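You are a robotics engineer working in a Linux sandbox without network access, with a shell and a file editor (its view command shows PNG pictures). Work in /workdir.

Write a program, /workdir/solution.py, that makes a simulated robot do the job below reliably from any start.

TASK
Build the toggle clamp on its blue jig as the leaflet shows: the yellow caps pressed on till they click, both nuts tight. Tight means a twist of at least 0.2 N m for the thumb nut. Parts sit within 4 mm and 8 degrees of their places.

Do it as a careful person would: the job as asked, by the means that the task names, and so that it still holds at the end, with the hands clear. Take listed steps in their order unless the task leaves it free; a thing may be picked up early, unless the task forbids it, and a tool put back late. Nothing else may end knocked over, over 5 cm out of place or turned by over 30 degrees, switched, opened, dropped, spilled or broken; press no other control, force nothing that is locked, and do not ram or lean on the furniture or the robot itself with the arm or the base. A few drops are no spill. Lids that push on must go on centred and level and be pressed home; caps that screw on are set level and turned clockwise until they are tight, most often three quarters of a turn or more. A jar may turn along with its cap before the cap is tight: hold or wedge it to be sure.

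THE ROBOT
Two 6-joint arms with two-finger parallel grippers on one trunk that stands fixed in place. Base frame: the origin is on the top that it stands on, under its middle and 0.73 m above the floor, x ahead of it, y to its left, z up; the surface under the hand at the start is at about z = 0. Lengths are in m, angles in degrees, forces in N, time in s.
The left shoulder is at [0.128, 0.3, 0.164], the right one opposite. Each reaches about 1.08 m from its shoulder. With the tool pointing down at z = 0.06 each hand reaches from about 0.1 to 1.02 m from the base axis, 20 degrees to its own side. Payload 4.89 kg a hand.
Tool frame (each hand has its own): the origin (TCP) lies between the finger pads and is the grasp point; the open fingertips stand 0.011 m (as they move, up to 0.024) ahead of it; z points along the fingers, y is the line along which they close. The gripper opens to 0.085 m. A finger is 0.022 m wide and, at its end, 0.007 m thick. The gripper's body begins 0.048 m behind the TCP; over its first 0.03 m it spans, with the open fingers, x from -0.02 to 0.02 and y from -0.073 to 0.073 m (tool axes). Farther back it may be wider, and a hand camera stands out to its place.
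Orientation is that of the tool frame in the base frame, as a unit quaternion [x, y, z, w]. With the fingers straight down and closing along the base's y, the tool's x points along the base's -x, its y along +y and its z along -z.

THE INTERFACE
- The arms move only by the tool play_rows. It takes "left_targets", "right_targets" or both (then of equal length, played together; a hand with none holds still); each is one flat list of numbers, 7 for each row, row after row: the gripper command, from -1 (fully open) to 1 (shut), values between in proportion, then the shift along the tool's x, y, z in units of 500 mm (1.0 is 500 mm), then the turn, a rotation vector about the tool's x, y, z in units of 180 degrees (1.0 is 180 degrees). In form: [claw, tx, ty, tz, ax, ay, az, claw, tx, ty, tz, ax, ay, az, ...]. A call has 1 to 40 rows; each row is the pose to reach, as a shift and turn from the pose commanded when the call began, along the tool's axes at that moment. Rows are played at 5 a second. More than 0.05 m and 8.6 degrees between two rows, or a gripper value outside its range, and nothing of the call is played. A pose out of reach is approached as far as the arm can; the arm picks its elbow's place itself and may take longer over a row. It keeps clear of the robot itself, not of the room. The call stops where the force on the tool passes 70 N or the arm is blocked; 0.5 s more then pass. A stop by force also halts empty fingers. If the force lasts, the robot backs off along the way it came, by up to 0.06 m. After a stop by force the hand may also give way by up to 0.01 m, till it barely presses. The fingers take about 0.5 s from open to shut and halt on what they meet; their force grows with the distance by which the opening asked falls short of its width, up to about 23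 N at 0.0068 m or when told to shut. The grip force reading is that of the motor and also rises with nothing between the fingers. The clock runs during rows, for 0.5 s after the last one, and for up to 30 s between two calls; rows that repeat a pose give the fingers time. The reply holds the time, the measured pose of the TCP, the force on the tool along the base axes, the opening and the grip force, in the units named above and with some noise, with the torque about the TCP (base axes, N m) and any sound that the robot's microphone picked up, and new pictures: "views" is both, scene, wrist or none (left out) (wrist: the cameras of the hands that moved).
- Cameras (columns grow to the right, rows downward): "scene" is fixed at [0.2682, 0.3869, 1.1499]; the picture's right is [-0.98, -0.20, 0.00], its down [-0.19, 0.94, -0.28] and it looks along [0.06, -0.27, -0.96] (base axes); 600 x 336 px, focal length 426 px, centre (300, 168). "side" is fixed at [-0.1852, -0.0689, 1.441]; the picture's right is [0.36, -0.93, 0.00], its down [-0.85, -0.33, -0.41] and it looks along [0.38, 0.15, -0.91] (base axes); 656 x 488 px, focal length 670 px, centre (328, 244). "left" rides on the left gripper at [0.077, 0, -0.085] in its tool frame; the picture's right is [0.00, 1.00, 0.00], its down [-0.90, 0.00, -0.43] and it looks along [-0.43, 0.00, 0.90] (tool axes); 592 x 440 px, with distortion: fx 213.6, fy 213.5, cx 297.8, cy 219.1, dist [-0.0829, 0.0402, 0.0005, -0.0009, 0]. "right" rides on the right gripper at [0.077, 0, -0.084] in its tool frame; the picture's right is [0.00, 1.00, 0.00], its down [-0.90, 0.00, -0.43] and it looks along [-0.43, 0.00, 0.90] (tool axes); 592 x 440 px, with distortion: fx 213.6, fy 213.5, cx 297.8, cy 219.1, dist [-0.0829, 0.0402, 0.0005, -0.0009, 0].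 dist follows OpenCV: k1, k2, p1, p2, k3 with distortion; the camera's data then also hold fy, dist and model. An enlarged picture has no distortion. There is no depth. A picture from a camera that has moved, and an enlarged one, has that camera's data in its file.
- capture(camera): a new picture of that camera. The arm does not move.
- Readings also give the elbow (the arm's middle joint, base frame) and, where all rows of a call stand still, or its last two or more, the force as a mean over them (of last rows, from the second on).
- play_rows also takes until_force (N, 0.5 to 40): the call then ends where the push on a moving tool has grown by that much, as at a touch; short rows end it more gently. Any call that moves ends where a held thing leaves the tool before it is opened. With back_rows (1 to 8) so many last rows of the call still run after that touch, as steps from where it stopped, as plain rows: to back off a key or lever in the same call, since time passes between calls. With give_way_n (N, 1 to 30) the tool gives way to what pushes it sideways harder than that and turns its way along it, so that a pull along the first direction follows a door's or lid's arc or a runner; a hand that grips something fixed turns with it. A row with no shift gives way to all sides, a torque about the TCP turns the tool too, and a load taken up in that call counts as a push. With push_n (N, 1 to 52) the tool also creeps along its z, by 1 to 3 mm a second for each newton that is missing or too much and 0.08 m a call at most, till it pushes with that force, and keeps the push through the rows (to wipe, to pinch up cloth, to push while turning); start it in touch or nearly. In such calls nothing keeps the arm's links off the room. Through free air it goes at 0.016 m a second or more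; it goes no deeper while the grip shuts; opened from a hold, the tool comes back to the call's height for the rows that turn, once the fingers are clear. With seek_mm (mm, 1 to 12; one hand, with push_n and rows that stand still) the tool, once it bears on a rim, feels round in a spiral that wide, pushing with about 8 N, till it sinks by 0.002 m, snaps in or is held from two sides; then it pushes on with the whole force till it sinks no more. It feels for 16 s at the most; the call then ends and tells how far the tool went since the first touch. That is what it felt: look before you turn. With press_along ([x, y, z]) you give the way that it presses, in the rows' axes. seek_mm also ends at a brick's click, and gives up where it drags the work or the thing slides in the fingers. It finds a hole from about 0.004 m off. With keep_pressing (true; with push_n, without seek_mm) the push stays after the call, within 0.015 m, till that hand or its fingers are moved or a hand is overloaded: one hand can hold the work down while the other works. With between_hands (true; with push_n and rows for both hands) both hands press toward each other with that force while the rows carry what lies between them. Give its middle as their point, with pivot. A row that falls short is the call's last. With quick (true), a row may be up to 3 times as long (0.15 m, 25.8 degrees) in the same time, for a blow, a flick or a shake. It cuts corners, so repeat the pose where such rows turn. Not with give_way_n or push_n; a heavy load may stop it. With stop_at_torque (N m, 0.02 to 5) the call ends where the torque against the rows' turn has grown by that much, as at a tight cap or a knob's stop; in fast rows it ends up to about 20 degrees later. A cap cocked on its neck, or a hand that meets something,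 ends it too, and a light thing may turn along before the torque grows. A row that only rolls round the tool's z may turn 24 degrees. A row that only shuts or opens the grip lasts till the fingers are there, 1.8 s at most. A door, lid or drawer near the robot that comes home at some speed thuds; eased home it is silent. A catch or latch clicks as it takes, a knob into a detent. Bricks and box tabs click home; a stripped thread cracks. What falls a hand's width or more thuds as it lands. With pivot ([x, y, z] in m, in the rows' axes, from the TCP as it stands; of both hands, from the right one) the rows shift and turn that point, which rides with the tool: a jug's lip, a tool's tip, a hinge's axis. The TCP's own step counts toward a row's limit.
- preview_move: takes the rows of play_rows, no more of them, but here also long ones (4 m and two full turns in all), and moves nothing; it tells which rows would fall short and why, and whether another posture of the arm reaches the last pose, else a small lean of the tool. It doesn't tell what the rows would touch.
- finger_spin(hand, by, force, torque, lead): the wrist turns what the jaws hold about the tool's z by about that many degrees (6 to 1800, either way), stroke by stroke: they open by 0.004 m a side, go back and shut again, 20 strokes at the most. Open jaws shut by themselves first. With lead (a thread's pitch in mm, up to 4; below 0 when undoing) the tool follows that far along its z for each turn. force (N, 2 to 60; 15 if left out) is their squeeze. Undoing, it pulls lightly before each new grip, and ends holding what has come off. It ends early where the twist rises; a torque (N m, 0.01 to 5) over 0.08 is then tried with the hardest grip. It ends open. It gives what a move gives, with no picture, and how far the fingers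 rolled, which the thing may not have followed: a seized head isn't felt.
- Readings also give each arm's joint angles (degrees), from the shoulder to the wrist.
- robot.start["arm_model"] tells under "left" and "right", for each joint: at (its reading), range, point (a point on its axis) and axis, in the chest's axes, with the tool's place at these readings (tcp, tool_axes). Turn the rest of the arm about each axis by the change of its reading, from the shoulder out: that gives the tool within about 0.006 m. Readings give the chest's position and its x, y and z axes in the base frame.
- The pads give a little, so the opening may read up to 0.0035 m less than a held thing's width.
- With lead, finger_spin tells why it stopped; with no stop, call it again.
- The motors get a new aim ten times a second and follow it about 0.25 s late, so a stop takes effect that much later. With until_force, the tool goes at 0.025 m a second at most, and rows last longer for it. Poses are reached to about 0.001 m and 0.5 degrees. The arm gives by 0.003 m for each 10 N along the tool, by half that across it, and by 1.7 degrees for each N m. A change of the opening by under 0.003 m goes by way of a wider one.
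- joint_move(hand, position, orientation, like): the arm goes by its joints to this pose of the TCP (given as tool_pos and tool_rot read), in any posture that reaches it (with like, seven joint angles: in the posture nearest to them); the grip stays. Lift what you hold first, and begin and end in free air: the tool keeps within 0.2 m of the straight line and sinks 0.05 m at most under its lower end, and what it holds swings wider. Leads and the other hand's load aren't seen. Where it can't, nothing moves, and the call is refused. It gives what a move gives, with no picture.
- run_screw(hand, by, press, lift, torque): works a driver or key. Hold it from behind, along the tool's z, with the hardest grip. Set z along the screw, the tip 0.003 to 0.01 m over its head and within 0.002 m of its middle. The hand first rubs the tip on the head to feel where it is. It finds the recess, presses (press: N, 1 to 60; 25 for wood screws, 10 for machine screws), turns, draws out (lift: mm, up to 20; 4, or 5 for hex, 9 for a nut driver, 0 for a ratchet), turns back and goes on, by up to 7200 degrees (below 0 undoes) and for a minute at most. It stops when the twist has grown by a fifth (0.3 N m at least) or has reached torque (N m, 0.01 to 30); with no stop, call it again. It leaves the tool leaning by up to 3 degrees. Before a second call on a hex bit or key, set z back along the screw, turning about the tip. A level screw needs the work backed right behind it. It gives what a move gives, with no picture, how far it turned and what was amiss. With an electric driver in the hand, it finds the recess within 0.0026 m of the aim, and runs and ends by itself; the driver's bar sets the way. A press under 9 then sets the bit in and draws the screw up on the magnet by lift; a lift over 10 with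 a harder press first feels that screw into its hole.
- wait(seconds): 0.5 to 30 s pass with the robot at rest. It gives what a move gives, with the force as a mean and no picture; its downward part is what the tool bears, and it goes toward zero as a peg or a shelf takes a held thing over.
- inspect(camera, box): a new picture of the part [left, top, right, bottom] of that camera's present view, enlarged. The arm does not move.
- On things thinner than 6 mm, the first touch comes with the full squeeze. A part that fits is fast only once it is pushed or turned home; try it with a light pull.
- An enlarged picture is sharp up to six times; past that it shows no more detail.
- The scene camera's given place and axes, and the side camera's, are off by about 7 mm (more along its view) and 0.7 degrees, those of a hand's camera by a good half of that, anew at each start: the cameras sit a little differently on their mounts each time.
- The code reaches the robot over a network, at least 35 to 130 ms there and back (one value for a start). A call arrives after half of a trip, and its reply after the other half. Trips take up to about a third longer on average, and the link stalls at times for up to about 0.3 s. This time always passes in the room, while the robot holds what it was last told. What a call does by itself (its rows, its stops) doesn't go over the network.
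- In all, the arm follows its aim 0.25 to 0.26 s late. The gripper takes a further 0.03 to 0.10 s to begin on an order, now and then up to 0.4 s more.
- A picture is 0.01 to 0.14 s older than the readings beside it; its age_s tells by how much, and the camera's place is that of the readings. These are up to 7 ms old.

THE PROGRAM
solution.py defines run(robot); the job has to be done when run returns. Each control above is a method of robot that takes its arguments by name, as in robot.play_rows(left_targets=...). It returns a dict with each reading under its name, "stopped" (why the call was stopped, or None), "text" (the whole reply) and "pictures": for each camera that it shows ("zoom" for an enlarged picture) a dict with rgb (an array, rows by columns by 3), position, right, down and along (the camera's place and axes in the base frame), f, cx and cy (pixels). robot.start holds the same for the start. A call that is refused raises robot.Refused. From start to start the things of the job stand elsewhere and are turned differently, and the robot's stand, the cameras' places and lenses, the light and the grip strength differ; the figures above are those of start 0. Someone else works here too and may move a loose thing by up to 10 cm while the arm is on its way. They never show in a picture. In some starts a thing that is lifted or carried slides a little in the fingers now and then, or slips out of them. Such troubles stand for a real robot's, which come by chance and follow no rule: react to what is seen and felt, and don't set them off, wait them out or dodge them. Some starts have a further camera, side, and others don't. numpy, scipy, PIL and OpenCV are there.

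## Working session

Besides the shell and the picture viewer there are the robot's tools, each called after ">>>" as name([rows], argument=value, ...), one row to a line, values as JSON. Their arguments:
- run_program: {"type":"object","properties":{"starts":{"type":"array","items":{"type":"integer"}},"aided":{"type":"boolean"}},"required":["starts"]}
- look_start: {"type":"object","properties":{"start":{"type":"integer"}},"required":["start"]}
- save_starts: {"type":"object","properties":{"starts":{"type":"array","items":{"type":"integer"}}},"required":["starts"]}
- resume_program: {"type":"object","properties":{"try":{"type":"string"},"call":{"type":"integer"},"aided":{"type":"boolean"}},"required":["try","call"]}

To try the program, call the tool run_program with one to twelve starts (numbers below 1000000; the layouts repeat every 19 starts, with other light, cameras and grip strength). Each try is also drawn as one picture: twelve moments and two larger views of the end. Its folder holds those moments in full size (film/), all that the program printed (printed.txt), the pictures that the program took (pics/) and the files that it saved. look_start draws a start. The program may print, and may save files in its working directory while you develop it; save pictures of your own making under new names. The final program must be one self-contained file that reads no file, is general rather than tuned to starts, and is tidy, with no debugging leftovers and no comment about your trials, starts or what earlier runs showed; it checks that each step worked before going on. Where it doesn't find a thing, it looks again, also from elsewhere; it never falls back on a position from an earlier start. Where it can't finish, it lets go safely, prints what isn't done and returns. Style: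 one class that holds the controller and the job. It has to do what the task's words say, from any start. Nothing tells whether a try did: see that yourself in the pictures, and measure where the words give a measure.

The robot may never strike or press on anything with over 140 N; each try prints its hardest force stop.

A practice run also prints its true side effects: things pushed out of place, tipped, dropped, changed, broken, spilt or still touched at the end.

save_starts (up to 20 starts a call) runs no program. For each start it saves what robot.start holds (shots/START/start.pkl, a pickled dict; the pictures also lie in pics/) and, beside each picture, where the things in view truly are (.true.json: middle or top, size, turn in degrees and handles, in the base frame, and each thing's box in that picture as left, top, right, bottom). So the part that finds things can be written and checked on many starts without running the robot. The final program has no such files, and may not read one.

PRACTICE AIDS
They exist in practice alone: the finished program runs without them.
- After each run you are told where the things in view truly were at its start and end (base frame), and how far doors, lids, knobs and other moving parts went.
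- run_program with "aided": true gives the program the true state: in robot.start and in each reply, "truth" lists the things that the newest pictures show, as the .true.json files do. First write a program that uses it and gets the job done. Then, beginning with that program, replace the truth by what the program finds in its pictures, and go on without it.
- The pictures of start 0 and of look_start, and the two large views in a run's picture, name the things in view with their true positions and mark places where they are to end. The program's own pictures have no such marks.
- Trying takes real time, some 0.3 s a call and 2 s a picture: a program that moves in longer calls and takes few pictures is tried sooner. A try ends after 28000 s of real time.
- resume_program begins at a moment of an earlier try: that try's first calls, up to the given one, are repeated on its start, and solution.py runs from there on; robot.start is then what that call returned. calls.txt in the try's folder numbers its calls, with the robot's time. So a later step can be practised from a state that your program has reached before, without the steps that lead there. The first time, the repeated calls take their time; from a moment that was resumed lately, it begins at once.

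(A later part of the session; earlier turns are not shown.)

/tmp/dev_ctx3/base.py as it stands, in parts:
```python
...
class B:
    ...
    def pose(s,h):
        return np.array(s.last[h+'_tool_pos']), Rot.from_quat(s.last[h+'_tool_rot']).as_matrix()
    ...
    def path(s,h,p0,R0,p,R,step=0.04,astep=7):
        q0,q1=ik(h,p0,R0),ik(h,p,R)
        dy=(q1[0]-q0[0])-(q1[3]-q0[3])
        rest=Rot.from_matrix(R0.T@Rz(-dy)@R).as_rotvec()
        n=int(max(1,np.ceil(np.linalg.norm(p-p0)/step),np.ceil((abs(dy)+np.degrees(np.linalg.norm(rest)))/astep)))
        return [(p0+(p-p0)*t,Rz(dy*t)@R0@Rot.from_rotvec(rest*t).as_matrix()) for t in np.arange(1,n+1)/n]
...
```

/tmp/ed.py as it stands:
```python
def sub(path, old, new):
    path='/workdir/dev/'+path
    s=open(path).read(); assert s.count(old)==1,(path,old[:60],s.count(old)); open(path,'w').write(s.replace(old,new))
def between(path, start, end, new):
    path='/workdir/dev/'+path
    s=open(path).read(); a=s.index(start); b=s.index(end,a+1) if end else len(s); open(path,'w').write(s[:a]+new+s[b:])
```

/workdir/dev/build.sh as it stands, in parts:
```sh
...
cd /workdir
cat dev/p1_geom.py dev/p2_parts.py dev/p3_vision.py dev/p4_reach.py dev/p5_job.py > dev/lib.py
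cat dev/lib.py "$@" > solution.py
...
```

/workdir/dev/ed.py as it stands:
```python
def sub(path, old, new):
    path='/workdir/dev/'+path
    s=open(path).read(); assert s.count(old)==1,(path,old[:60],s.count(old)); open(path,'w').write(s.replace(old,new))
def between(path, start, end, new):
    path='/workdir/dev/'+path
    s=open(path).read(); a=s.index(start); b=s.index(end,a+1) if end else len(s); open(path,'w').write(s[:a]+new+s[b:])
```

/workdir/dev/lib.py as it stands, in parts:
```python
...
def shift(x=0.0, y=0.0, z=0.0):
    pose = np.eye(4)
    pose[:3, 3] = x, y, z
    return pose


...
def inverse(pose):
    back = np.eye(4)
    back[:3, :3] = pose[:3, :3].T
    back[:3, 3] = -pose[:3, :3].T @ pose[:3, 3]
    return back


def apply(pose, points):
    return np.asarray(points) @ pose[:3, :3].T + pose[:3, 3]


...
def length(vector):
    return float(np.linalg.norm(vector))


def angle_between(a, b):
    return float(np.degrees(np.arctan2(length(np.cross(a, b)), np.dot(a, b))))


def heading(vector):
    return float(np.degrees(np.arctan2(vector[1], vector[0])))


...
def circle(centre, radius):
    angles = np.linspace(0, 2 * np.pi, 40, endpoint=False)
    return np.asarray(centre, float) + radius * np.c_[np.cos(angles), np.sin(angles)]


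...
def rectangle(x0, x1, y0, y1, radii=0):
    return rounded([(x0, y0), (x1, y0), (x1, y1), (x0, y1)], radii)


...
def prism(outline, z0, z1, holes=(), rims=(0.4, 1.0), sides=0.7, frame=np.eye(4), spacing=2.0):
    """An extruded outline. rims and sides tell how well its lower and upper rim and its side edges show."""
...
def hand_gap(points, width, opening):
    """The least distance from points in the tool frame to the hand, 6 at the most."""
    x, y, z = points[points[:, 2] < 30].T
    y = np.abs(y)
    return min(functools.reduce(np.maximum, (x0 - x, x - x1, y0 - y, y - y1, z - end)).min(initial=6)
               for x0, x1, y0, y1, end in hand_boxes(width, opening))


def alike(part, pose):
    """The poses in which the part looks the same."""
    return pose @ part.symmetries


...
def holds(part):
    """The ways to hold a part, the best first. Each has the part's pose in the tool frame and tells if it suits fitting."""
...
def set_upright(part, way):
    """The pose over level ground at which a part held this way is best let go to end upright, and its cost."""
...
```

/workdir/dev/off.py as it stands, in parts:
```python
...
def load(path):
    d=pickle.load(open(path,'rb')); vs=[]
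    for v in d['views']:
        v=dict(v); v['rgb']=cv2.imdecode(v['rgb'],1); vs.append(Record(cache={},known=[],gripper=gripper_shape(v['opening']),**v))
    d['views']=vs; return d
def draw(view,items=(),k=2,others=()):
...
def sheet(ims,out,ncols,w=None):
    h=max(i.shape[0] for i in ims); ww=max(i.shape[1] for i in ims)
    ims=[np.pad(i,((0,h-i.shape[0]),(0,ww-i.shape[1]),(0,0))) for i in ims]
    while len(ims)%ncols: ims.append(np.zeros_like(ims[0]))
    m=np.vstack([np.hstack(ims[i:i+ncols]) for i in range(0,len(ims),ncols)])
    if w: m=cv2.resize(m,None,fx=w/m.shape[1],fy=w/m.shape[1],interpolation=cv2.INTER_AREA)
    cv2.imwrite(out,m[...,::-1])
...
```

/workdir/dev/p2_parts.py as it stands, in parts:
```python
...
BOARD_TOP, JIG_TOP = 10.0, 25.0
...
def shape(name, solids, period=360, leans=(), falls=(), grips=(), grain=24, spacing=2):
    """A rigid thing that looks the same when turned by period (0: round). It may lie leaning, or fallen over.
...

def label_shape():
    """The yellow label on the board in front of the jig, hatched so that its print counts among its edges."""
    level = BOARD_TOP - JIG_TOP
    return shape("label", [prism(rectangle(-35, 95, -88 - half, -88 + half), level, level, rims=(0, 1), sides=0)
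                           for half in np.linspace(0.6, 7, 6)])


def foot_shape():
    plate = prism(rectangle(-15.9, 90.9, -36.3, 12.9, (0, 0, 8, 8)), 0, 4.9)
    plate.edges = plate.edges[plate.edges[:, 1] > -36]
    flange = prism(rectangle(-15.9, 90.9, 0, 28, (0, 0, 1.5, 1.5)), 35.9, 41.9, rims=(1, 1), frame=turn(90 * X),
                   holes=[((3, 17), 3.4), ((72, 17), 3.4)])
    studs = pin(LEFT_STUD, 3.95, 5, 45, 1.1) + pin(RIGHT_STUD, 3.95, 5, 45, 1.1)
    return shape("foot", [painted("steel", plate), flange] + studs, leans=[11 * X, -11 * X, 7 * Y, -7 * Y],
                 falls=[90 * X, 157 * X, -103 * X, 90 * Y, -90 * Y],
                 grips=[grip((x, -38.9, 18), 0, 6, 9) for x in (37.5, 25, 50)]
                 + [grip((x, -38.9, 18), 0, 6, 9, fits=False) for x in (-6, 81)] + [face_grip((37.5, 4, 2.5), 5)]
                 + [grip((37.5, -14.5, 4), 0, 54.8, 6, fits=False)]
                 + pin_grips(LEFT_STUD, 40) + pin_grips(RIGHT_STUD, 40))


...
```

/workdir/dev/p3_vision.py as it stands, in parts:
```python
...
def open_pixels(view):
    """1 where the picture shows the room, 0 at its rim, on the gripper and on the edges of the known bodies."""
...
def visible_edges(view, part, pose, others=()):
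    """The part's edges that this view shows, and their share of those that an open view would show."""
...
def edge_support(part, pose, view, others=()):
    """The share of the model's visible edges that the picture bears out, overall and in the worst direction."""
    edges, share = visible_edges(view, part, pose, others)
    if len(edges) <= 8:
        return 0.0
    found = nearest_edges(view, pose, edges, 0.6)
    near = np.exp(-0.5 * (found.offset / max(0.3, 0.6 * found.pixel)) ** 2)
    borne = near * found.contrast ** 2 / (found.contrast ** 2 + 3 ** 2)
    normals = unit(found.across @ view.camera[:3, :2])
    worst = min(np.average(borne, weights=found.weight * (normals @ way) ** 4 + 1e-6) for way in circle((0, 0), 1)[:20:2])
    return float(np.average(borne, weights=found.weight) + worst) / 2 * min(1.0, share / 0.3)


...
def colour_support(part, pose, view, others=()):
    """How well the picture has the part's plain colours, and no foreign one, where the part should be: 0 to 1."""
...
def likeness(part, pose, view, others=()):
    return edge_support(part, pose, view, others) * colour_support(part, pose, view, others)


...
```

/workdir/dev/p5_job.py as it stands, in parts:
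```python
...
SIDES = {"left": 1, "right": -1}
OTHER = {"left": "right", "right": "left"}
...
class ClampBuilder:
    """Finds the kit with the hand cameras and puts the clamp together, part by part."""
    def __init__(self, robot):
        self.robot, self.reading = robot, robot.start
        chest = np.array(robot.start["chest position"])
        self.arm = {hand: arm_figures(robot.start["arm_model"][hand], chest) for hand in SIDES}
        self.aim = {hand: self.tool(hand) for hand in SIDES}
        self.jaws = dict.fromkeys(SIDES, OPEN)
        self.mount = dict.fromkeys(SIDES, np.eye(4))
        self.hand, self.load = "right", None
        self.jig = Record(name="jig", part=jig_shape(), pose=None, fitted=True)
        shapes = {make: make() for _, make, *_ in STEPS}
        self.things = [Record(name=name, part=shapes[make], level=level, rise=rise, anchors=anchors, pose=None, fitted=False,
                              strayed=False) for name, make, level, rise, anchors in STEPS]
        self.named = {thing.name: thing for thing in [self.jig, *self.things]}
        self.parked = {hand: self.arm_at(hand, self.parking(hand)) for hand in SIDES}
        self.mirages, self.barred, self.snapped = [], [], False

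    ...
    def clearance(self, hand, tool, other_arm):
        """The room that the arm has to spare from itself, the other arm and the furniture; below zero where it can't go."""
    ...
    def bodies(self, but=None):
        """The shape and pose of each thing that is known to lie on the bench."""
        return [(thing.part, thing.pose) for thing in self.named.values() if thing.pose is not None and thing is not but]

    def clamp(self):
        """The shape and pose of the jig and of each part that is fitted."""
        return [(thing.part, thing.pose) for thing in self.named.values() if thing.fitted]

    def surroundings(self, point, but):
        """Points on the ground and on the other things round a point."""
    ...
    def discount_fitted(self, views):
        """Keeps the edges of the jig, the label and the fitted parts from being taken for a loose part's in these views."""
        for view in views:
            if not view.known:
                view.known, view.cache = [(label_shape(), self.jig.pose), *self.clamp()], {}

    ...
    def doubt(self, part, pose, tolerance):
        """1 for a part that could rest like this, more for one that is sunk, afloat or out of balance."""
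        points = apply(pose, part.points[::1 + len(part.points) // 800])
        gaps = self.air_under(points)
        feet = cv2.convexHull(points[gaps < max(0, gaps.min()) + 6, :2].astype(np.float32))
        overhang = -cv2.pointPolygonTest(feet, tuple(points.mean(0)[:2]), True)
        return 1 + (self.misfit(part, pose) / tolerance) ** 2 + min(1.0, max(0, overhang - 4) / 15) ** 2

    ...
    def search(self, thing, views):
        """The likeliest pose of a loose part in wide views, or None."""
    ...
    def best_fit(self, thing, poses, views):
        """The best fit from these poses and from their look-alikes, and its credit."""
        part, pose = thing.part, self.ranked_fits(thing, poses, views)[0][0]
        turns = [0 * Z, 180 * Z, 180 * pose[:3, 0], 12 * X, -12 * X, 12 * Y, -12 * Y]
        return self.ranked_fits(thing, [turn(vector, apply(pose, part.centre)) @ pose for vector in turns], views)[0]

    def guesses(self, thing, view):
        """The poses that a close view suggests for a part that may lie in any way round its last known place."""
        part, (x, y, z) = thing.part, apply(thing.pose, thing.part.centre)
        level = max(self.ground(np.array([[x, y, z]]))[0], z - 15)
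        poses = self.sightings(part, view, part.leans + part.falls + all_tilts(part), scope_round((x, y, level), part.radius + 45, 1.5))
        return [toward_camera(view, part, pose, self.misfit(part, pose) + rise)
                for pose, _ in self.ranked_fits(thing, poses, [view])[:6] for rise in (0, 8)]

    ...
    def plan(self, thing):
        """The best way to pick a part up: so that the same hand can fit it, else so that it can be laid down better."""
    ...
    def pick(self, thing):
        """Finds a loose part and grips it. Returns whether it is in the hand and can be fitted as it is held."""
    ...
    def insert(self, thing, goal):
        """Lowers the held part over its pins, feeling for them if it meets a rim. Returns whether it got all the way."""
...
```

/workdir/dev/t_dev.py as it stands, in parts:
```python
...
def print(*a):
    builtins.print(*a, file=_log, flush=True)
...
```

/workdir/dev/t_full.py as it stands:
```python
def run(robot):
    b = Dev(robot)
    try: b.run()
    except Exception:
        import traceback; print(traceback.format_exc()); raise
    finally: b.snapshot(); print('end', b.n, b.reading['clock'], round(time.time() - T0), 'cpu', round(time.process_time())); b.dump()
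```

```bash
cd /workdir/dev; cat > o_replay.py <<'E'
# o_replay.py RUN part first last : refits the logged examine / pick / locate views with the present code
from off import *
cv2.setNumThreads(1)
run,name,lo,hi=sys.argv[1],sys.argv[2],int(sys.argv[3]),int(sys.argv[4]); d=load(f'../runs/{run}/views.pkl'); s=int(run.split('start')[1].split('_')[0])%19
b=ClampBuilder(Record(start=pickle.load(open(f'../shots/{s}/start.pkl','rb')))); prev=[]
for v in d['views'][lo:hi+1]:
    if v.tag not in ('examine','pick','locate'): prev=[]; continue
    for n,t in b.named.items(): t.pose=v.state[n]; t.fitted=n=='jig' or n in v.state['fitted']
    t=b.named[v.fits[-1][0]] if v.fits else next(t for t in b.things if t.part.name==name and not t.fitted)
    if t.part.name!=name: continue
    part=t.part; T=[(1000*np.array(c),tl) for n,c,y,tl in v.state['truth'] if n.split()[-1]==name]; t0=time.time()
    if v.tag=='locate':
        for o in b.things:
            if o.part is part: o.pose=None if not o.fitted else o.pose
        p=b.search(t,[v]); k=-1; prev=[]
        if p is not None: k=max(c[1] for f in range(4) for c in v.cache.get((part.name,f),[]) if c[0] is p)
    else:
        p,k=b.best_fit(t,[t.pose],[v])
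        if k<0.68 and v.tag=='examine': p,k=b.best_fit(t,[p,*b.guesses(t,v)],[v])
    if p is None: print(v.index,v.tag,'none'); continue
    c=apply(p,part.centre); e,tl=min(((length(c-x),tl) for x,tl in T),default=(-1,-1))
    print(v.index,v.tag,c.round(),f'tilt {angle_between(p[:3,2],Z):.0f}/{tl} off {e:.0f} k {k:.2f}','TRUE' if e<10 else 'false',f'{time.time()-t0:.0f}s',flush=True)
    v.cache.clear()
E
export OMP_NUM_THREADS=1; (python3 o_replay.py 021_start22 nut 88 190 > ../tmp/r22.txt 2>&1 &) ; python3 o_replay.py 021_start23 nut 85 150 > ../tmp/r23.txt 2>&1; sleep 45; cat ../tmp/r22.txt; echo; cat ../tmp/r23.txt
```

```text
88 examine [ 187. -143.   17.] tilt 1/0 off 0 k 0.86 TRUE 1s
89 pick [ 187. -143.   17.] tilt 0/0 off 1 k 0.89 TRUE 2s
90 examine [288.  18.  78.] tilt 38/180 off 86 k 0.13 false 15s
91 locate [370.  59.  36.] tilt 46/180 off 149 k 0.42 false 9s
92 examine [171.   1.  13.] tilt 154/180 off 116 k 0.23 false 10s
99 examine [ 233. -333.   17.] tilt 1/0 off 0 k 0.80 TRUE 1s
100 pick [ 233. -333.   16.] tilt 0/0 off 1 k 0.84 TRUE 1s
101 examine [287.  23.  63.] tilt 105/180 off 84 k 0.46 false 17s
102 examine [170.  68.  22.] tilt 43/180 off 158 k 0.32 false 10s
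103 locate [271. -52.  30.] tilt 1/180 off 2 k 0.57 TRUE 6s
104 examine [271. -50.  32.] tilt 23/180 off 3 k 0.63 TRUE 9s
105 examine [ 280. -102.   32.] tilt 179/180 off 1 k 0.68 TRUE 17s
106 locate [272. -53.  32.] tilt 11/180 off 1 k 0.61 TRUE 5s
107 examine [ 280. -102.   32.] tilt 179/180 off 1 k 0.70 TRUE 1s
108 examine [ 280. -102.   32.] tilt 179/180 off 1 k 0.65 TRUE 12s
109 pick [ 280. -102.   32.] tilt 179/180 off 1 k 0.79 TRUE 2s
110 locate [271. -51.  33.] tilt 16/180 off 2 k 0.70 TRUE 2s
111 examine [ 280. -103.   32.] tilt 178/180 off 1 k 0.68 TRUE 2s
112 examine [271. -52.  28.] tilt 3/180 off 4 k 0.76 TRUE 2s
113 locate [271. -52.  33.] tilt 10/180 off 1 k 0.63 TRUE 2s
114 examine [ 280. -102.   33.] tilt 179/180 off 1 k 0.68 TRUE 15s
115 examine [ 280. -102.   32.] tilt 179/180 off 1 k 0.72 TRUE 2s
116 pick [ 280. -102.   32.] tilt 179/180 off 1 k 0.82 TRUE 2s
117 locate [271. -52.  33.] tilt 16/180 off 2 k 0.67 TRUE 2s
118 examine [171.  37.  23.] tilt 90/180 off 135 k 0.45 false 16s
119 examine [178.  -7.  19.] tilt 60/180 off 104 k 0.35 false 15s
126 examine [271. -53.  28.] tilt 0/180 off 4 k 0.64 TRUE 17s
127 examine [271. -53.  32.] tilt 179/180 off 0 k 0.68 TRUE 16s
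128 pick [271. -49.  34.] tilt 169/180 off 5 k 0.50 TRUE 2s
129 pick [271. -51.  36.] tilt 154/180 off 4 k 0.44 TRUE 2s
130 locate [271. -52.  33.] tilt 10/180 off 2 k 0.68 TRUE 2s
131 examine [172.  36.  30.] tilt 86/180 off 133 k 0.39 false 14s

87 examine [ 224. -282.   17.] tilt 1/0 off 0 k 0.83 TRUE 1s
88 pick [ 224. -282.   17.] tilt 1/0 off 0 k 0.81 TRUE 1s
89 locate [ 345. -181.   19.] tilt 19/180 off 3 k 0.49 TRUE 4s
90 examine [ 345. -179.   17.] tilt 179/180 off 0 k 0.71 TRUE 1s
91 pick [ 345. -179.   17.] tilt 179/180 off 0 k 0.65 TRUE 1s
92 locate [177. -59.   8.] tilt 1/0 off 1 k 0.60 TRUE 4s
93 examine [ 345. -179.   17.] tilt 180/180 off 0 k 0.72 TRUE 1s
94 pick [ 345. -179.   17.] tilt 179/180 off 0 k 0.67 TRUE 1s
95 locate [ 344. -180.   17.] tilt 16/180 off 1 k 0.57 TRUE 4s
96 examine [ 344. -179.   17.] tilt 180/180 off 1 k 0.70 TRUE 1s
97 pick [ 345. -179.   17.] tilt 179/180 off 0 k 0.64 TRUE 1s
98 locate [ 344. -180.   17.] tilt 12/180 off 1 k 0.59 TRUE 4s
99 examine [333. -62.  60.] tilt 74/180 off 125 k 0.41 false 17s
100 examine [336. -72.  62.] tilt 114/180 off 116 k 0.42 false 17s
107 examine [177. -59.   7.] tilt 1/0 off 0 k 0.84 TRUE 1s
108 pick [177. -59.   7.] tilt 0/0 off 0 k 0.89 TRUE 1s
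109 locate [172.  32.   7.] tilt 1/0 off 0 k 0.65 TRUE 1s
110 examine [171.  32.   5.] tilt 7/0 off 2 k 0.89 TRUE 1s
111 pick [172.  32.   6.] tilt 0/0 off 1 k 0.93 TRUE 1s
112 pick [172.  32.   7.] tilt 1/0 off 0 k 0.91 TRUE 1s
113 pick [172.  32.   7.] tilt 0/0 off 1 k 0.94 TRUE 1s
115 examine [223.  27.  27.] tilt 80/0 off 173 k 0.43 false 9s
116 examine [216.  24.  15.] tilt 64/0 off 179 k 0.29 false 6s
117 locate [282. 189.  17.] tilt 1/0 off 1 k 0.60 TRUE 4s
118 examine [222. -43.  26.] tilt 83/180 off 184 k 0.51 false 13s
119 pick [222.  12.  21.] tilt 99/0 off 188 k 0.09 false 1s
120 locate [282. 190.  17.] tilt 1/0 off 1 k 0.64 TRUE 1s
121 examine [222.  11.  15.] tilt 47/0 off 189 k 0.25 false 11s
122 pick [224.  11.  20.] tilt 87/0 off 188 k 0.38 false 1s
123 locate [282. 189.  18.] tilt 1/0 off 2 k 0.65 TRUE 2s
124 examine [220.   7.  24.] tilt 147/0 off 193 k 0.37 false 11s
125 examine [227.  35.  19.] tilt 69/0 off 164 k 0.38 false 11s
132 examine [224. -78.  19.] tilt 85/180 off 158 k 0.90 false 1s
139 examine [223. -51.  23.] tilt 81/180 off 177 k 0.69 false 13s
140 examine [221. -74.  15.] tilt 167/180 off 162 k 0.29 false 13s
147 examine [220. -75.  21.] tilt 91/180 off 162 k 0.37 false 14s
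148 examine [228. -80.  23.] tilt 69/180 off 153 k 0.99 false 14s
```

```bash
cd /workdir/dev; cat > o_mask.py <<'E'
# o_mask.py RUN part idx,idx : refit, and show mask and fit
from off import *
run,name=sys.argv[1:3]; d=load(f'../runs/{run}/views.pkl'); s=int(run.split('start')[1].split('_')[0])%19
b=ClampBuilder(Record(start=pickle.load(open(f'../shots/{s}/start.pkl','rb')))); ims=[]
for i in map(int,sys.argv[3].split(',')):
    v=d['views'][i]
    for n,t in b.named.items(): t.pose=v.state[n]; t.fitted=n=='jig' or n in v.state['fitted']
    t=b.named[v.fits[-1][0]]; part=t.part
    p,k=b.best_fit(t,[t.pose],[v])
    if k<0.68 and v.tag=='examine': p,k=b.best_fit(t,[p,*b.guesses(t,v)],[v])
    print(i,apply(p,part.centre),angle_between(p[:3,2],Z),k,edge_support(part,p,v,b.clamp()),colour_support(part,p,v,b.clamp()),visible_edges(v,part,p,b.clamp())[1],b.doubt(part,p,12))
    ims.append(v.rgb.copy()); im=draw(v,[(part,p)],k=1,others=b.clamp()); m=open_pixels(v)==0; im[m]=im[m]//2+np.uint8([0,100,100]); ims.append(im)
sheet(ims,'../tmp/v.png',4,w=1600)
E
OMP_NUM_THREADS=1 python3 o_mask.py 021_start23 nut 132,148,139,118
```

```text
132 [223.71 -77.62  19.39] 84.82035499005416 0.9014084843229115 0.98501173219435 1.0 0.7339449541284403 1.092747349648297
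148 [228.38 -79.85  23.12] 68.82045552676057 0.9852673398723534 0.9852691015759152 1.0 0.7339449541284403 1.0000017880462393
139 [222.72 -50.57  22.75] 80.8052531747066 0.6907988378102813 0.6916606054393982 1.0 0.7456213511259383 1.0012474943238883
118 [222.02 -42.58  25.67] 83.29575384574635 0.5052096962096099 0.5283701911191485 1.0 0.7481171548117155 1.0458433301722092
```

View /workdir/tmp/v.png

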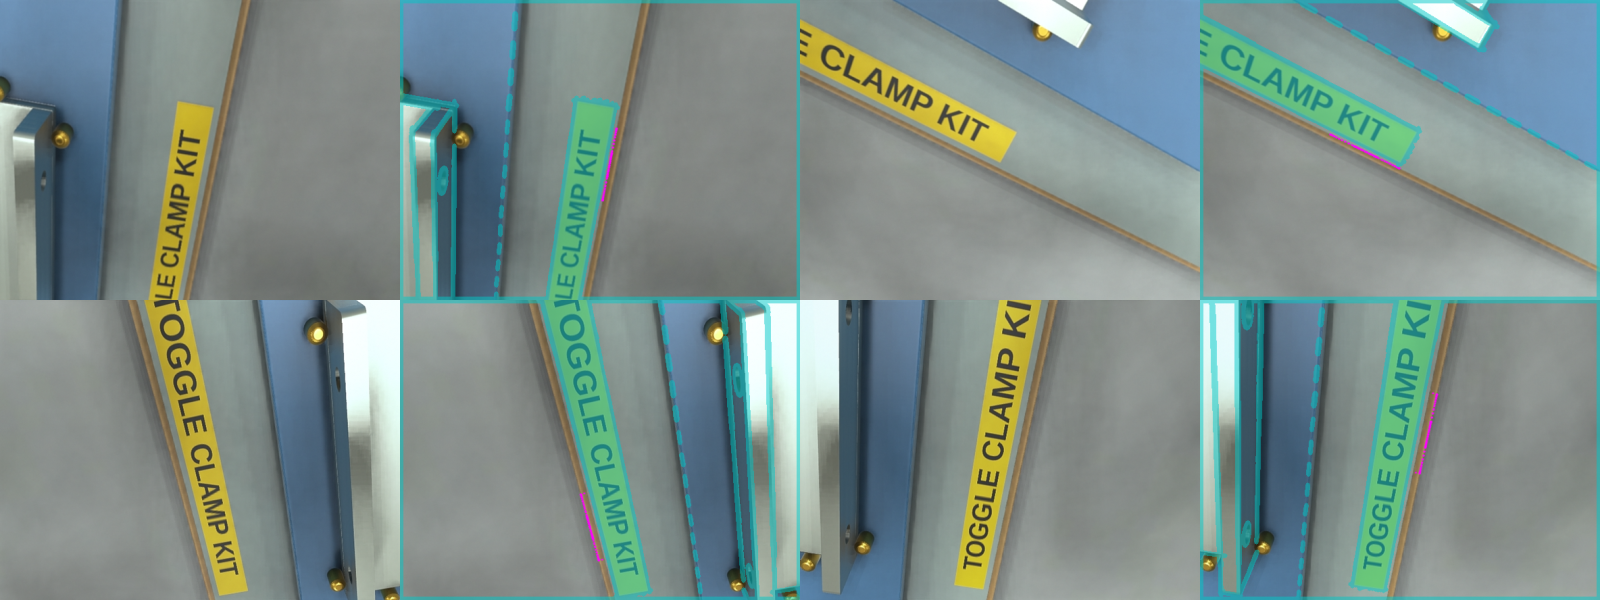

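```bash
cd /workdir/dev; cp lib.py /workdir/tmp/lib_old.py; cat > /tmp/e.py <<'E'
import sys; sys.path.insert(0,'/workdir/dev')
from ed import *
between('p2_parts.py','def label_shape','def foot_shape','''def board_shape():
    """The lines on the board under the jig: its rim, and its yellow label, hatched so as to cover the print."""
    outlines = [rectangle(-35, 95, -88 - half, -88 + half) for half in np.linspace(0.6, 7, 6)]
    outlines += [rectangle(-350 - out, 410 + out, -99.5 - out, 220.5 + out) for out in (0, 1.5, 3)]
    level = BOARD_TOP - JIG_TOP
    return shape("board", [prism(outline, level, level, rims=(0, 1), sides=0, spacing=4) for outline in outlines])


''')
sub('p5_job.py','''[(label_shape(), self.jig.pose), *self.clamp()], {}''','''[(self.board, self.jig.pose), *self.clamp()], {}''')
sub('p5_job.py','''edges of the jig, the label and the fitted''','''edges of the board, the jig and the fitted''')
sub('p5_job.py','''        shapes = {make''','''        self.board = board_shape()
        shapes = {make''')
sub('p3_vision.py','''    worst = min(np.average(borne, weights=found.weight * (normals @ way) ** 4 + 1e-6) for way in circle((0, 0), 1)[:20:2])
''','''    weights = found.weight * (circle((0, 0), 1)[:20:2] @ normals.T) ** 4
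    worst = (weights @ borne / np.maximum(weights.sum(1), 0.03 * found.weight.sum())).min()
''')
E
python3 /tmp/e.py && ./build.sh dev/t_dev.py dev/t_full.py; export OMP_NUM_THREADS=1; python3 - <<'E'
import sys,time; sys.path.insert(0,'/workdir/dev')
from lib import *
t=time.time(); b=board_shape(); print(time.time()-t, len(b.points))
E
python3 o_mask.py 021_start23 nut 132,148,139,118
```

```text
0.5507292747497559 380292
132 [223.89 -77.32  21.45] 84.81585060353733 0.4875152272496383 0.4961892932213528 1.0 0.738255033557047 1.0177924000869676
148 [227.2  -80.3   20.07] 68.82029460833425 0.47723550050003744 0.5082669877152058 1.0 0.7189597315436242 1.065023425924212
139 [219.01   7.77  23.87] 79.71331641726182 0.5103802154598381 0.5120105492538196 1.0 0.5906040268456377 1.0031943514748365
118 [218.19 -24.16  31.33] 82.09147553554446 0.3027955117992647 0.4438043079536896 1.0 0.7500000000000001 1.465689848956233
```

View /workdir/tmp/v.png

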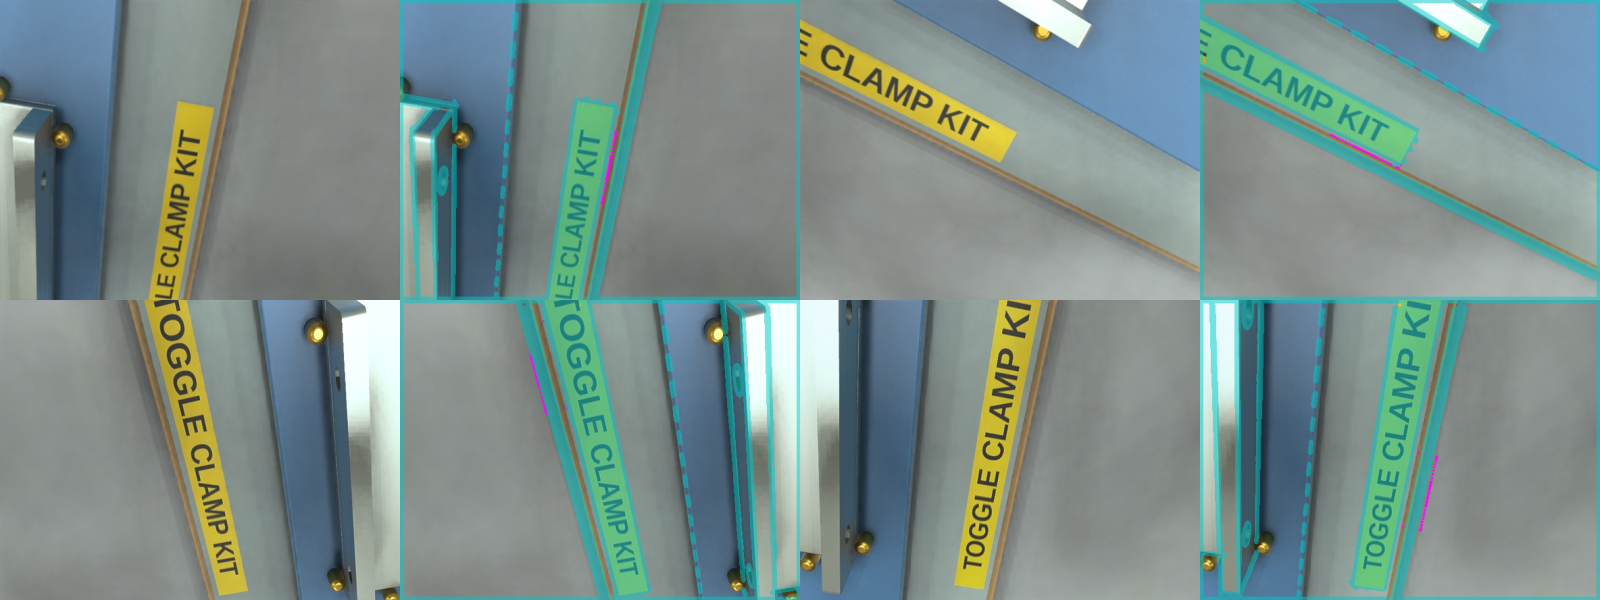

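```bash
cd /workdir/dev; cat > /tmp/e.py <<'E'
import sys; sys.path.insert(0,'/workdir/dev')
from ed import *
sub('p2_parts.py','''for out in (0, 1.5, 3)]''','''for out in (-3, -1.5, 0)]''')
sub('p2_parts.py','''sides=0, spacing=4) for outline in outlines])''','''sides=0, spacing=4) for outline in outlines], spacing=10)''')
sub('p3_vision.py','''    return float(np.average(borne, weights=found.weight) + worst) / 2 * min(1.0, share / 0.3)''','''    return float(np.sqrt(np.average(borne, weights=found.weight) * worst)) * min(1.0, share / 0.3)''')
E
python3 /tmp/e.py && ./build.sh dev/t_dev.py dev/t_full.py; export OMP_NUM_THREADS=1; ls ../runs; cat > o_cmp.py <<'E'
# o_cmp.py RUN... : old and new likeness of every logged fit
from off import *
import importlib.util, collections
spec=importlib.util.spec_from_file_location('old','/workdir/tmp/lib_old.py'); old=importlib.util.module_from_spec(spec); spec.loader.exec_module(old)
R=collections.defaultdict(list)
for run in sys.argv[1:]:
    d=load(f'../runs/{run}/views.pkl'); s=int(run.split('start')[1].split('_')[0])%19
    b=ClampBuilder(Record(start=pickle.load(open(f'../shots/{s}/start.pkl','rb')))); names=[t.name for t in b.things]
    for v in d['views']:
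        if not v.fits: continue
        name,p=v.fits[-1]; t=b.named[name]
        for n,o in b.named.items(): o.pose=v.state[n]; o.fitted=n=='jig' or names.index(n)<names.index(name)
        if v.tag in('examine','pick'): b.discount_fitted([v]); others=b.clamp()
        else: others=b.bodies(t)
        R[v.tag,t.part.name].append((old.likeness(t.part,p,v,others),likeness(t.part,p,v,others),run[:3]+run[9:],v.index)); v.cache.clear()
for k in sorted(R):
    a=np.array([r[:2] for r in R[k]]); w=min(R[k],key=lambda r:r[1]-r[0]); m=min(R[k],key=lambda r:r[1])
    print(k,len(a),'median',np.median(a,0),'min',a.min(0),m[2:],'worst change',np.round(w[:2],2),w[2:])
E
python3 o_mask.py 021_start23 nut 132,148,139,118; python3 o_cmp.py $(cd ../runs; ls -d 01[6-9]_* 020_* 2>/dev/null | tr '\n' ' ')
```

```text
002_start0
003_start0
004_start1
005_start4
006_start1
007_start1
008_start0
008_start12
009_start1
009_start2
009_start3
009_start4
009_start5
009_start6
009_start7
009_start8
009_start9
010_start1
011_start1
012_start1
013_start1
014_start0
014_start11
014_start12
014_start13
014_start15
014_start16
014_start2
014_start3
014_start4
014_start5
014_start6
014_start8
015_start0
016_start0
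017_start10
017_start11
017_start13
017_start14
017_start15
017_start17
017_start18
017_start7
018_start0
018_start11
018_start12
018_start13
018_start16
018_start8
019_start0
019_start11
019_start12
019_start16
020_start16
021_start21
021_start22
021_start23
021_start26Traceback (most recent call last):
  File "/workdir/dev/o_mask.py", line 4, in <module>
    b=ClampBuilder(Record(start=pickle.load(open(f'../shots/{s}/start.pkl','rb')))); ims=[]
  File "/workdir/dev/lib.py", line 866, in __init__
    self.board = board_shape()
                 ~~~~~~~~~~~^^
  File "/workdir/dev/lib.py", line 290, in board_shape
    return shape("board", [prism(outline, level, level, rims=(0, 1), sides=0, spacing=4) for outline in outlines], spacing=10)
  File "/workdir/dev/lib.py", line 236, in shape
    surface, faces = body_points(solid, spacing)
                     ~~~~~~~~~~~^^^^^^^^^^^^^^^^
  File "/workdir/dev/lib.py", line 217, in body_points
    (rim, ways), inner = resample(solid.outline, spacing), grid[depth > min(2.5, depth.max() / 2)]
                                                                                 ~~~~~~~~~^^
    return umr_maximum(a, axis, None, out, keepdims, initial, where)
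ValueError: zero-size array to reduction operation maximum which has no identity
Traceback (most recent call last):
  File "/workdir/dev/o_cmp.py", line 7, in <module>
    d=load(f'../runs/{run}/views.pkl'); s=int(run.split('start')[1].split('_')[0])%19
  File "/workdir/dev/off.py", line 6, in load
    d=pickle.load(open(path,'rb')); vs=[]
                  ~~~~^^^^^^^^^^^
FileNotFoundError: [Errno 2] No such file or directory: '../runs/016_start0/views.pkl'
```

```bash
cd /workdir/dev; cat > /tmp/e.py <<'E'
import sys; sys.path.insert(0,'/workdir/dev')
from ed import *
sub('p2_parts.py','''    return shape("board", [prism(outline, level, level, rims=(0, 1), sides=0, spacing=4) for outline in outlines], spacing=10)''','''    return Record(solids=[prism(outline, level, level, rims=(0, 1), sides=0, spacing=4) for outline in outlines])''')
E
python3 /tmp/e.py && ./build.sh dev/t_dev.py dev/t_full.py; export OMP_NUM_THREADS=1; python3 o_mask.py 021_start23 nut 132,148,139,118; python3 o_cmp.py $(cd ../runs; ls 01[7-9]_*/views.pkl 020_*/views.pkl 014_*/views.pkl | xargs -n1 dirname | tr '\n' ' ')
```

```text
132 [221.58 -86.18  18.26] 56.913706395846006 0.12748811174277577 0.14847400821447998 0.9676969696969696 0.22124670763827914 1.1269901629557777
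148 [229.19 -65.97  19.62] 64.04602105383589 0.057774857105737085 0.07072378075069308 0.8791515151515151 0.3816793893129772 1.0761933844409486
139 [222.92  -1.87  15.63] 48.731479212365784 0.14520786708187103 0.24074636389093948 0.7615480865348468 0.2201492537313432 1.262603304117099
118 [220.88  18.2    9.8 ] 3.977108848831578 0.11528529257700998 0.16313962059987933 1.0 0.2798937112488928 1.4150948221856046
('check_load', 'arm') 14 median [0.82 0.82] min [0.75 0.75] ('01916', 21) worst change [0.82 0.82] ('0190', 24)
('check_load', 'cap') 27 median [0.77 0.76] min [0.44 0.44] ('01812', 57) worst change [0.47 0.47] ('01812', 56)
('check_load', 'foot') 20 median [0.81 0.81] min [0.76 0.76] ('0140', 17) worst change [0.81 0.81] ('0188', 17)
('check_load', 'handle') 11 median [0.75 0.75] min [0.7 0.7] ('0146', 29) worst change [0.73 0.72] ('01813', 33)
('check_load', 'link') 25 median [0.83 0.83] min [0.64 0.64] ('01813', 29) worst change [0.66 0.64] ('01811', 29)
('check_load', 'nut') 27 median [0.84 0.84] min [0.6  0.59] ('01816', 62) worst change [0.7 0.7] ('01912', 53)
('check_load', 'strap') 9 median [0.71 0.71] min [0.66 0.66] ('0188', 47) worst change [0.66 0.66] ('0188', 47)
('examine', 'arm') 14 median [0.65 0.65] min [0.56 0.56] ('01816', 19) worst change [0.56 0.56] ('01816', 19)
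('examine', 'cap') 31 median [0.9 0.9] min [0.45 0.45] ('01812', 43) worst change [0.46 0.46] ('01812', 35)
('examine', 'foot') 37 median [0.69 0.69] min [0.27 0.26] ('01416', 15) worst change [0.27 0.26] ('01416', 15)
('examine', 'handle') 13 median [0.78 0.78] min [0.68 0.68] ('01816', 40) worst change [0.75 0.75] ('0190', 42)
('examine', 'link') 30 median [0.85 0.85] min [0. 0.] ('0180', 28) worst change [0.25 0.24] ('0180', 30)
('examine', 'nut') 29 median [0.84 0.84] min [0. 0.] ('0145', 65) worst change [0.03 0.02] ('0145', 54)
('examine', 'strap') 24 median [0.39 0.36] min [0. 0.] ('0190', 58) worst change [0.35 0.3 ] ('0190', 103)
('let_go', 'arm') 14 median [0.77 0.77] min [0.63 0.63] ('01916', 22) worst change [0.66 0.66] ('01816', 22)
('let_go', 'cap') 19 median [0.93 0.93] min [0.87 0.87] ('0188', 44) worst change [0.88 0.87] ('01813', 42)
('let_go', 'foot') 18 median [0.85 0.85] min [0.59 0.59] ('0144', 21) worst change [0.79 0.79] ('0144', 19)
('let_go', 'handle') 13 median [0.85 0.85] min [0.79 0.79] ('0145', 32) worst change [0.81 0.81] ('0145', 34)
('let_go', 'link') 10 median [0.9 0.9] min [0.84 0.84] ('0188', 32) worst change [0.84 0.84] ('0188', 32)
('let_go', 'strap') 9 median [0.77 0.77] min [0.66 0.66] ('0145', 50) worst change [0.75 0.74] ('0188', 48)
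('pick', 'arm') 14 median [0.74 0.74] min [0.63 0.63] ('01916', 20) worst change [0.73 0.73] ('0145', 22)
('pick', 'cap') 35 median [0.81 0.81] min [0.28 0.28] ('01812', 44) worst change [0.47 0.47] ('01812', 39)
('pick', 'foot') 20 median [0.74 0.74] min [0.68 0.67] ('01911', 19) worst change [0.74 0.73] ('0188', 19)
('pick', 'handle') 25 median [0.83 0.83] min [0.62 0.62] ('01816', 37) worst change [0.74 0.73] ('01916', 28)
('pick', 'link') 30 median [0.87 0.87] min [0. 0.] ('0180', 29) worst change [0.62 0.61] ('0145', 26)
('pick', 'nut') 29 median [0.82 0.82] min [0.68 0.68] ('01912', 62) worst change [0.77 0.77] ('0145', 64)
('pick', 'strap') 13 median [0.78 0.78] min [0.09 0.09] ('0190', 97) worst change [0.76 0.76] ('0145', 48)
```

```bash
cd /workdir/dev; cat o_rests.py | head -40; cat > o_np.py <<'E'
from off import *
d=load('../runs/021_start22/views.pkl'); b=ClampBuilder(Record(start=pickle.load(open('../shots/3/start.pkl','rb'))))
v=d['views'][105]
for n,t in b.named.items(): t.pose=v.state[n]; t.fitted=n=='jig' or n in v.state['fitted']
t=b.named['left nut']; t.pose=v.fits[-1][1]; print(apply(inverse(b.jig.pose),apply(t.pose,t.part.centre)), b.jig.pose[:3,3])
t0=time.time(); p=b.plan(t); print(time.time()-t0, p and (p.hand,p.width,p.cost,angle_between(p.pick[:3,2],-Z),heading(-p.pick[:3,0])))
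E
OMP_NUM_THREADS=1 python3 o_np.py
```

```text
from off import *
rng=np.random.default_rng(0)
for name,part in PARTS.items():
    lo,hi=part.points.min(0),part.points.max(0); P=rng.uniform(lo,hi,(200000,3)); ins=np.zeros(len(P),bool)
    for s in part.solids:
        q=apply(s.back,P); ok=((q>=s.low)&(q<s.high)).all(1); c=((q[ok,:2]-s.low[:2])*4).astype(int); t=ok.copy(); t[ok]=s.mask[c[:,1],c[:,0]]; ins|=t
    com=P[ins].mean(0)
    from scipy.spatial import ConvexHull
    H=np.vstack([apply(s.frame,np.c_[np.tile(s.outline,(2,1)),np.repeat([s.low[2],s.high[2]],len(s.outline))]) for s in part.solids]); H=H[ConvexHull(H).vertices]-com
    U=unit(rng.normal(size=(1500,3)))
    for step in np.r_[np.full(150,0.02),np.geomspace(0.02,0.0005,60)]:
        r=H[(U@H.T).argmin(1)]; g=r-U*(r*U).sum(1)[:,None]; U=unit(U+step*unit(g))
    if part.period==0: U=np.c_[np.zeros(len(U)),np.hypot(U[:,0],U[:,1]),U[:,2]]
    out=[]
    while len(U)>15:
        near=U@U.T>0.995; i=near.sum(1).argmax()
        if near[i].sum()<15: break
        u=unit(U[near[i]].mean(0)); out.append(f'{(unit(np.cross(u,Z)+1e-7*X)*angle_between(u,Z)).round()[:2]} p{near[i].sum()/15:.0f} h{-(H@u).min():.0f}'); U=U[~near[i]]
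    print(name,com.round(),*out,sep=' | ')
[102.62   7.93   6.92] [263.16  49.95  25.  ]
13.222739696502686 None
```

```bash
cd /workdir/dev; cat >> o_np.py <<'E'
part=t.part; here=b.surroundings(apply(t.pose,part.centre),t)
for way in holds(part):
    tool0=t.pose@inverse(way.held); lean=angle_between(tool0[:3,2],-Z)
    if lean>20 or length(way.held[:2,3])>4: continue
    own=hand_gap(apply(way.held,part.points),way.width+2,way.width+7)
    print(way.width,round(way.cost,1),round(lean),'own %.1f'%own,'upright %.0f'%set_upright(part,way)[1])
    for hand in SIDES:
        print('   ',hand,[(round(hand_gap(apply(inverse(tl),here.things),way.width,way.width+7),1),round(min(b.clearance(hand,tl@shift(z=-k),b.parked[OTHER[hand]]) for k in (0,55,90)))) for tl in [x@inverse(way.held) for x in alike(part,t.pose)]])
E
sed -i 's/^t0=time.time(); p=b.plan.*//' o_np.py; OMP_NUM_THREADS=1 python3 o_np.py | sed 's/np.float64//g' | head -30
```

```text
[102.62   7.93   6.92] [263.16  49.95  25.  ]
26 14.0 1 own 1.2 upright 103
    left [((-8.0), 78), ((-6.2), 78), ((-4.5), 79), ((-3.7), 79), ((-5.0), 79), ((-8.0), 78), ((-8.0), 78), ((-6.2), 78), ((-4.5), -100), ((-3.7), 79), ((-5.0), 79), ((-8.0), 78)]
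    right [((-8.0), 78), ((-6.2), 78), ((-4.5), 79), ((-3.7), 79), ((-5.0), 79), ((-8.0), 78), ((-8.0), 78), ((-6.2), 78), ((-4.5), 79), ((-3.7), 79), ((-5.0), 79), ((-8.0), 78)]
26 14.0 15 own 1.2 upright 69
    left [((-7.8), 76), ((-5.1), 76), ((-3.8), 76), ((-3.5), 77), ((-4.9), 76), ((-7.2), 76), ((-9.6), 76), ((-11.6), 76), ((-7.3), -100), ((-7.9), 76), ((-11.6), 76), ((-8.8), 76)]
    right [((-7.8), 76), ((-5.1), 76), ((-3.8), 76), ((-3.5), 77), ((-4.9), 76), ((-7.2), 76), ((-9.6), 76), ((-11.6), 76), ((-7.3), 76), ((-7.9), 76), ((-11.6), 76), ((-8.8), 76)]
26 14.0 15 own 1.2 upright 58
    left [((-9.6), 73), ((-11.6), 76), ((-7.3), 76), ((-7.9), 76), ((-11.6), 76), ((-8.8), 76), ((-7.8), 76), ((-5.1), 76), ((-3.8), -100), ((-3.5), 77), ((-4.9), 76), ((-7.2), 76)]
    right [((-9.6), 73), ((-11.6), 76), ((-7.3), 76), ((-7.9), 76), ((-11.6), 76), ((-8.8), -100), ((-7.8), 76), ((-5.1), 76), ((-3.8), 76), ((-3.5), 77), ((-4.9), 76), ((-7.2), 76)]
16 15.0 15 own -1.0 upright 56
    left [((-8.0), 88), ((-7.9), 88), ((-6.3), -100), ((-5.2), 88), ((-5.1), 85), ((-6.6), 84), ((-7.8), 73), ((-8.0), 79), ((-7.9), 88), ((-6.4), 88), ((-6.8), 88), ((-7.9), 88)]
    right [((-8.0), 88), ((-7.9), 88), ((-6.3), 88), ((-5.2), 89), ((-5.1), 88), ((-6.6), 88), ((-7.8), 73), ((-8.0), 79), ((-7.9), 84), ((-6.4), 87), ((-6.8), 88), ((-7.9), -100)]
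16 15.0 1 own 0.8 upright 109
    left [((-7.6), 90), ((-7.5), 90), ((-7.9), -100), ((-5.6), 91), ((-6.0), 91), ((-7.9), 90), ((-7.6), 90), ((-7.5), 90), ((-7.9), 91), ((-5.6), 91), ((-6.0), 91), ((-7.9), 90)]
    right [((-7.6), 90), ((-7.5), 90), ((-7.9), 91), ((-5.6), 91), ((-6.0), 91), ((-7.9), 90), ((-7.6), 90), ((-7.5), 90), ((-7.9), 91), ((-5.6), 91), ((-6.0), 91), ((-7.9), 90)]
16 15.0 15 own -1.0 upright 65
    left [((-7.8), 85), ((-8.0), 88), ((-7.9), -100), ((-6.4), 88), ((-6.8), 88), ((-7.9), 88), ((-8.0), 88), ((-7.9), 88), ((-6.3), 88), ((-5.2), 88), ((-5.1), 85), ((-6.6), 84)]
    right [((-7.8), 84), ((-8.0), 83), ((-7.9), 84), ((-6.4), 87), ((-6.8), 88), ((-7.9), 88), ((-8.0), 88), ((-7.9), 88), ((-6.3), 88), ((-5.2), 89), ((-5.1), 88), ((-6.6), 88)]
26 16.7 1 own 1.2 upright 104
    left [((-7.5), 80), ((-6.2), 80), ((-4.5), 81), ((-1.8), 81), ((-4.8), 81), ((-7.8), 80), ((-7.5), 80), ((-6.2), 80), ((-4.5), -100), ((-1.8), 81), ((-4.8), 81), ((-7.8), 80)]
    right [((-7.5), 80), ((-6.2), 80), ((-4.5), 81), ((-1.8), 81), ((-4.8), 81), ((-7.8), 80), ((-7.5), 80), ((-6.2), 80), ((-4.5), 81), ((-1.8), 81), ((-4.8), 81), ((-7.8), 80)]
26 16.7 15 own 1.2 upright 68
    left [((-7.7), 78), ((-5.1), 78), ((-3.3), 78), ((-1.8), 79), ((-3.2), 78), ((-7.2), 78), ((-7.9), 78), ((-10.0), 78), ((-6.5), -100), ((-7.9), 78), ((-10.0), 78), ((-7.7), 78)]
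    right [((-7.7), 78), ((-5.1), 78), ((-3.3), 78), ((-1.8), 79), ((-3.2), 78), ((-7.2), 78), ((-7.9), 78), ((-10.0), 78), ((-6.5), 78), ((-7.9), 78), ((-10.0), 78), ((-7.7), 78)]
26 16.7 15 own 1.2 upright 58
    left [((-7.9), 72), ((-10.0), 78), ((-6.5), 78), ((-7.9), 78), ((-10.0), 78), ((-7.7), 78), ((-7.7), 78), ((-5.1), 78), ((-3.3), -100), ((-1.8), 79), ((-3.2), 78), ((-7.2), 78)]
    right [((-7.9), 72), ((-10.0), 78), ((-6.5), 78), ((-7.9), 78), ((-10.0), 78), ((-7.7), -100), ((-7.7), 78), ((-5.1), 78), ((-3.3), 78), ((-1.8), 79), ((-3.2), 78), ((-7.2), 78)]
16 17.7 15 own 0.5 upright 56
    left [((-7.7), 90), ((-7.9), 90), ((-6.3), -100), ((-5.2), 88), ((-5.1), 85), ((-6.6), 84), ((-7.8), 73), ((-7.6), 79), ((-7.9), 90), ((-6.4), 90), ((-6.8), 90), ((-7.9), 90)]
```

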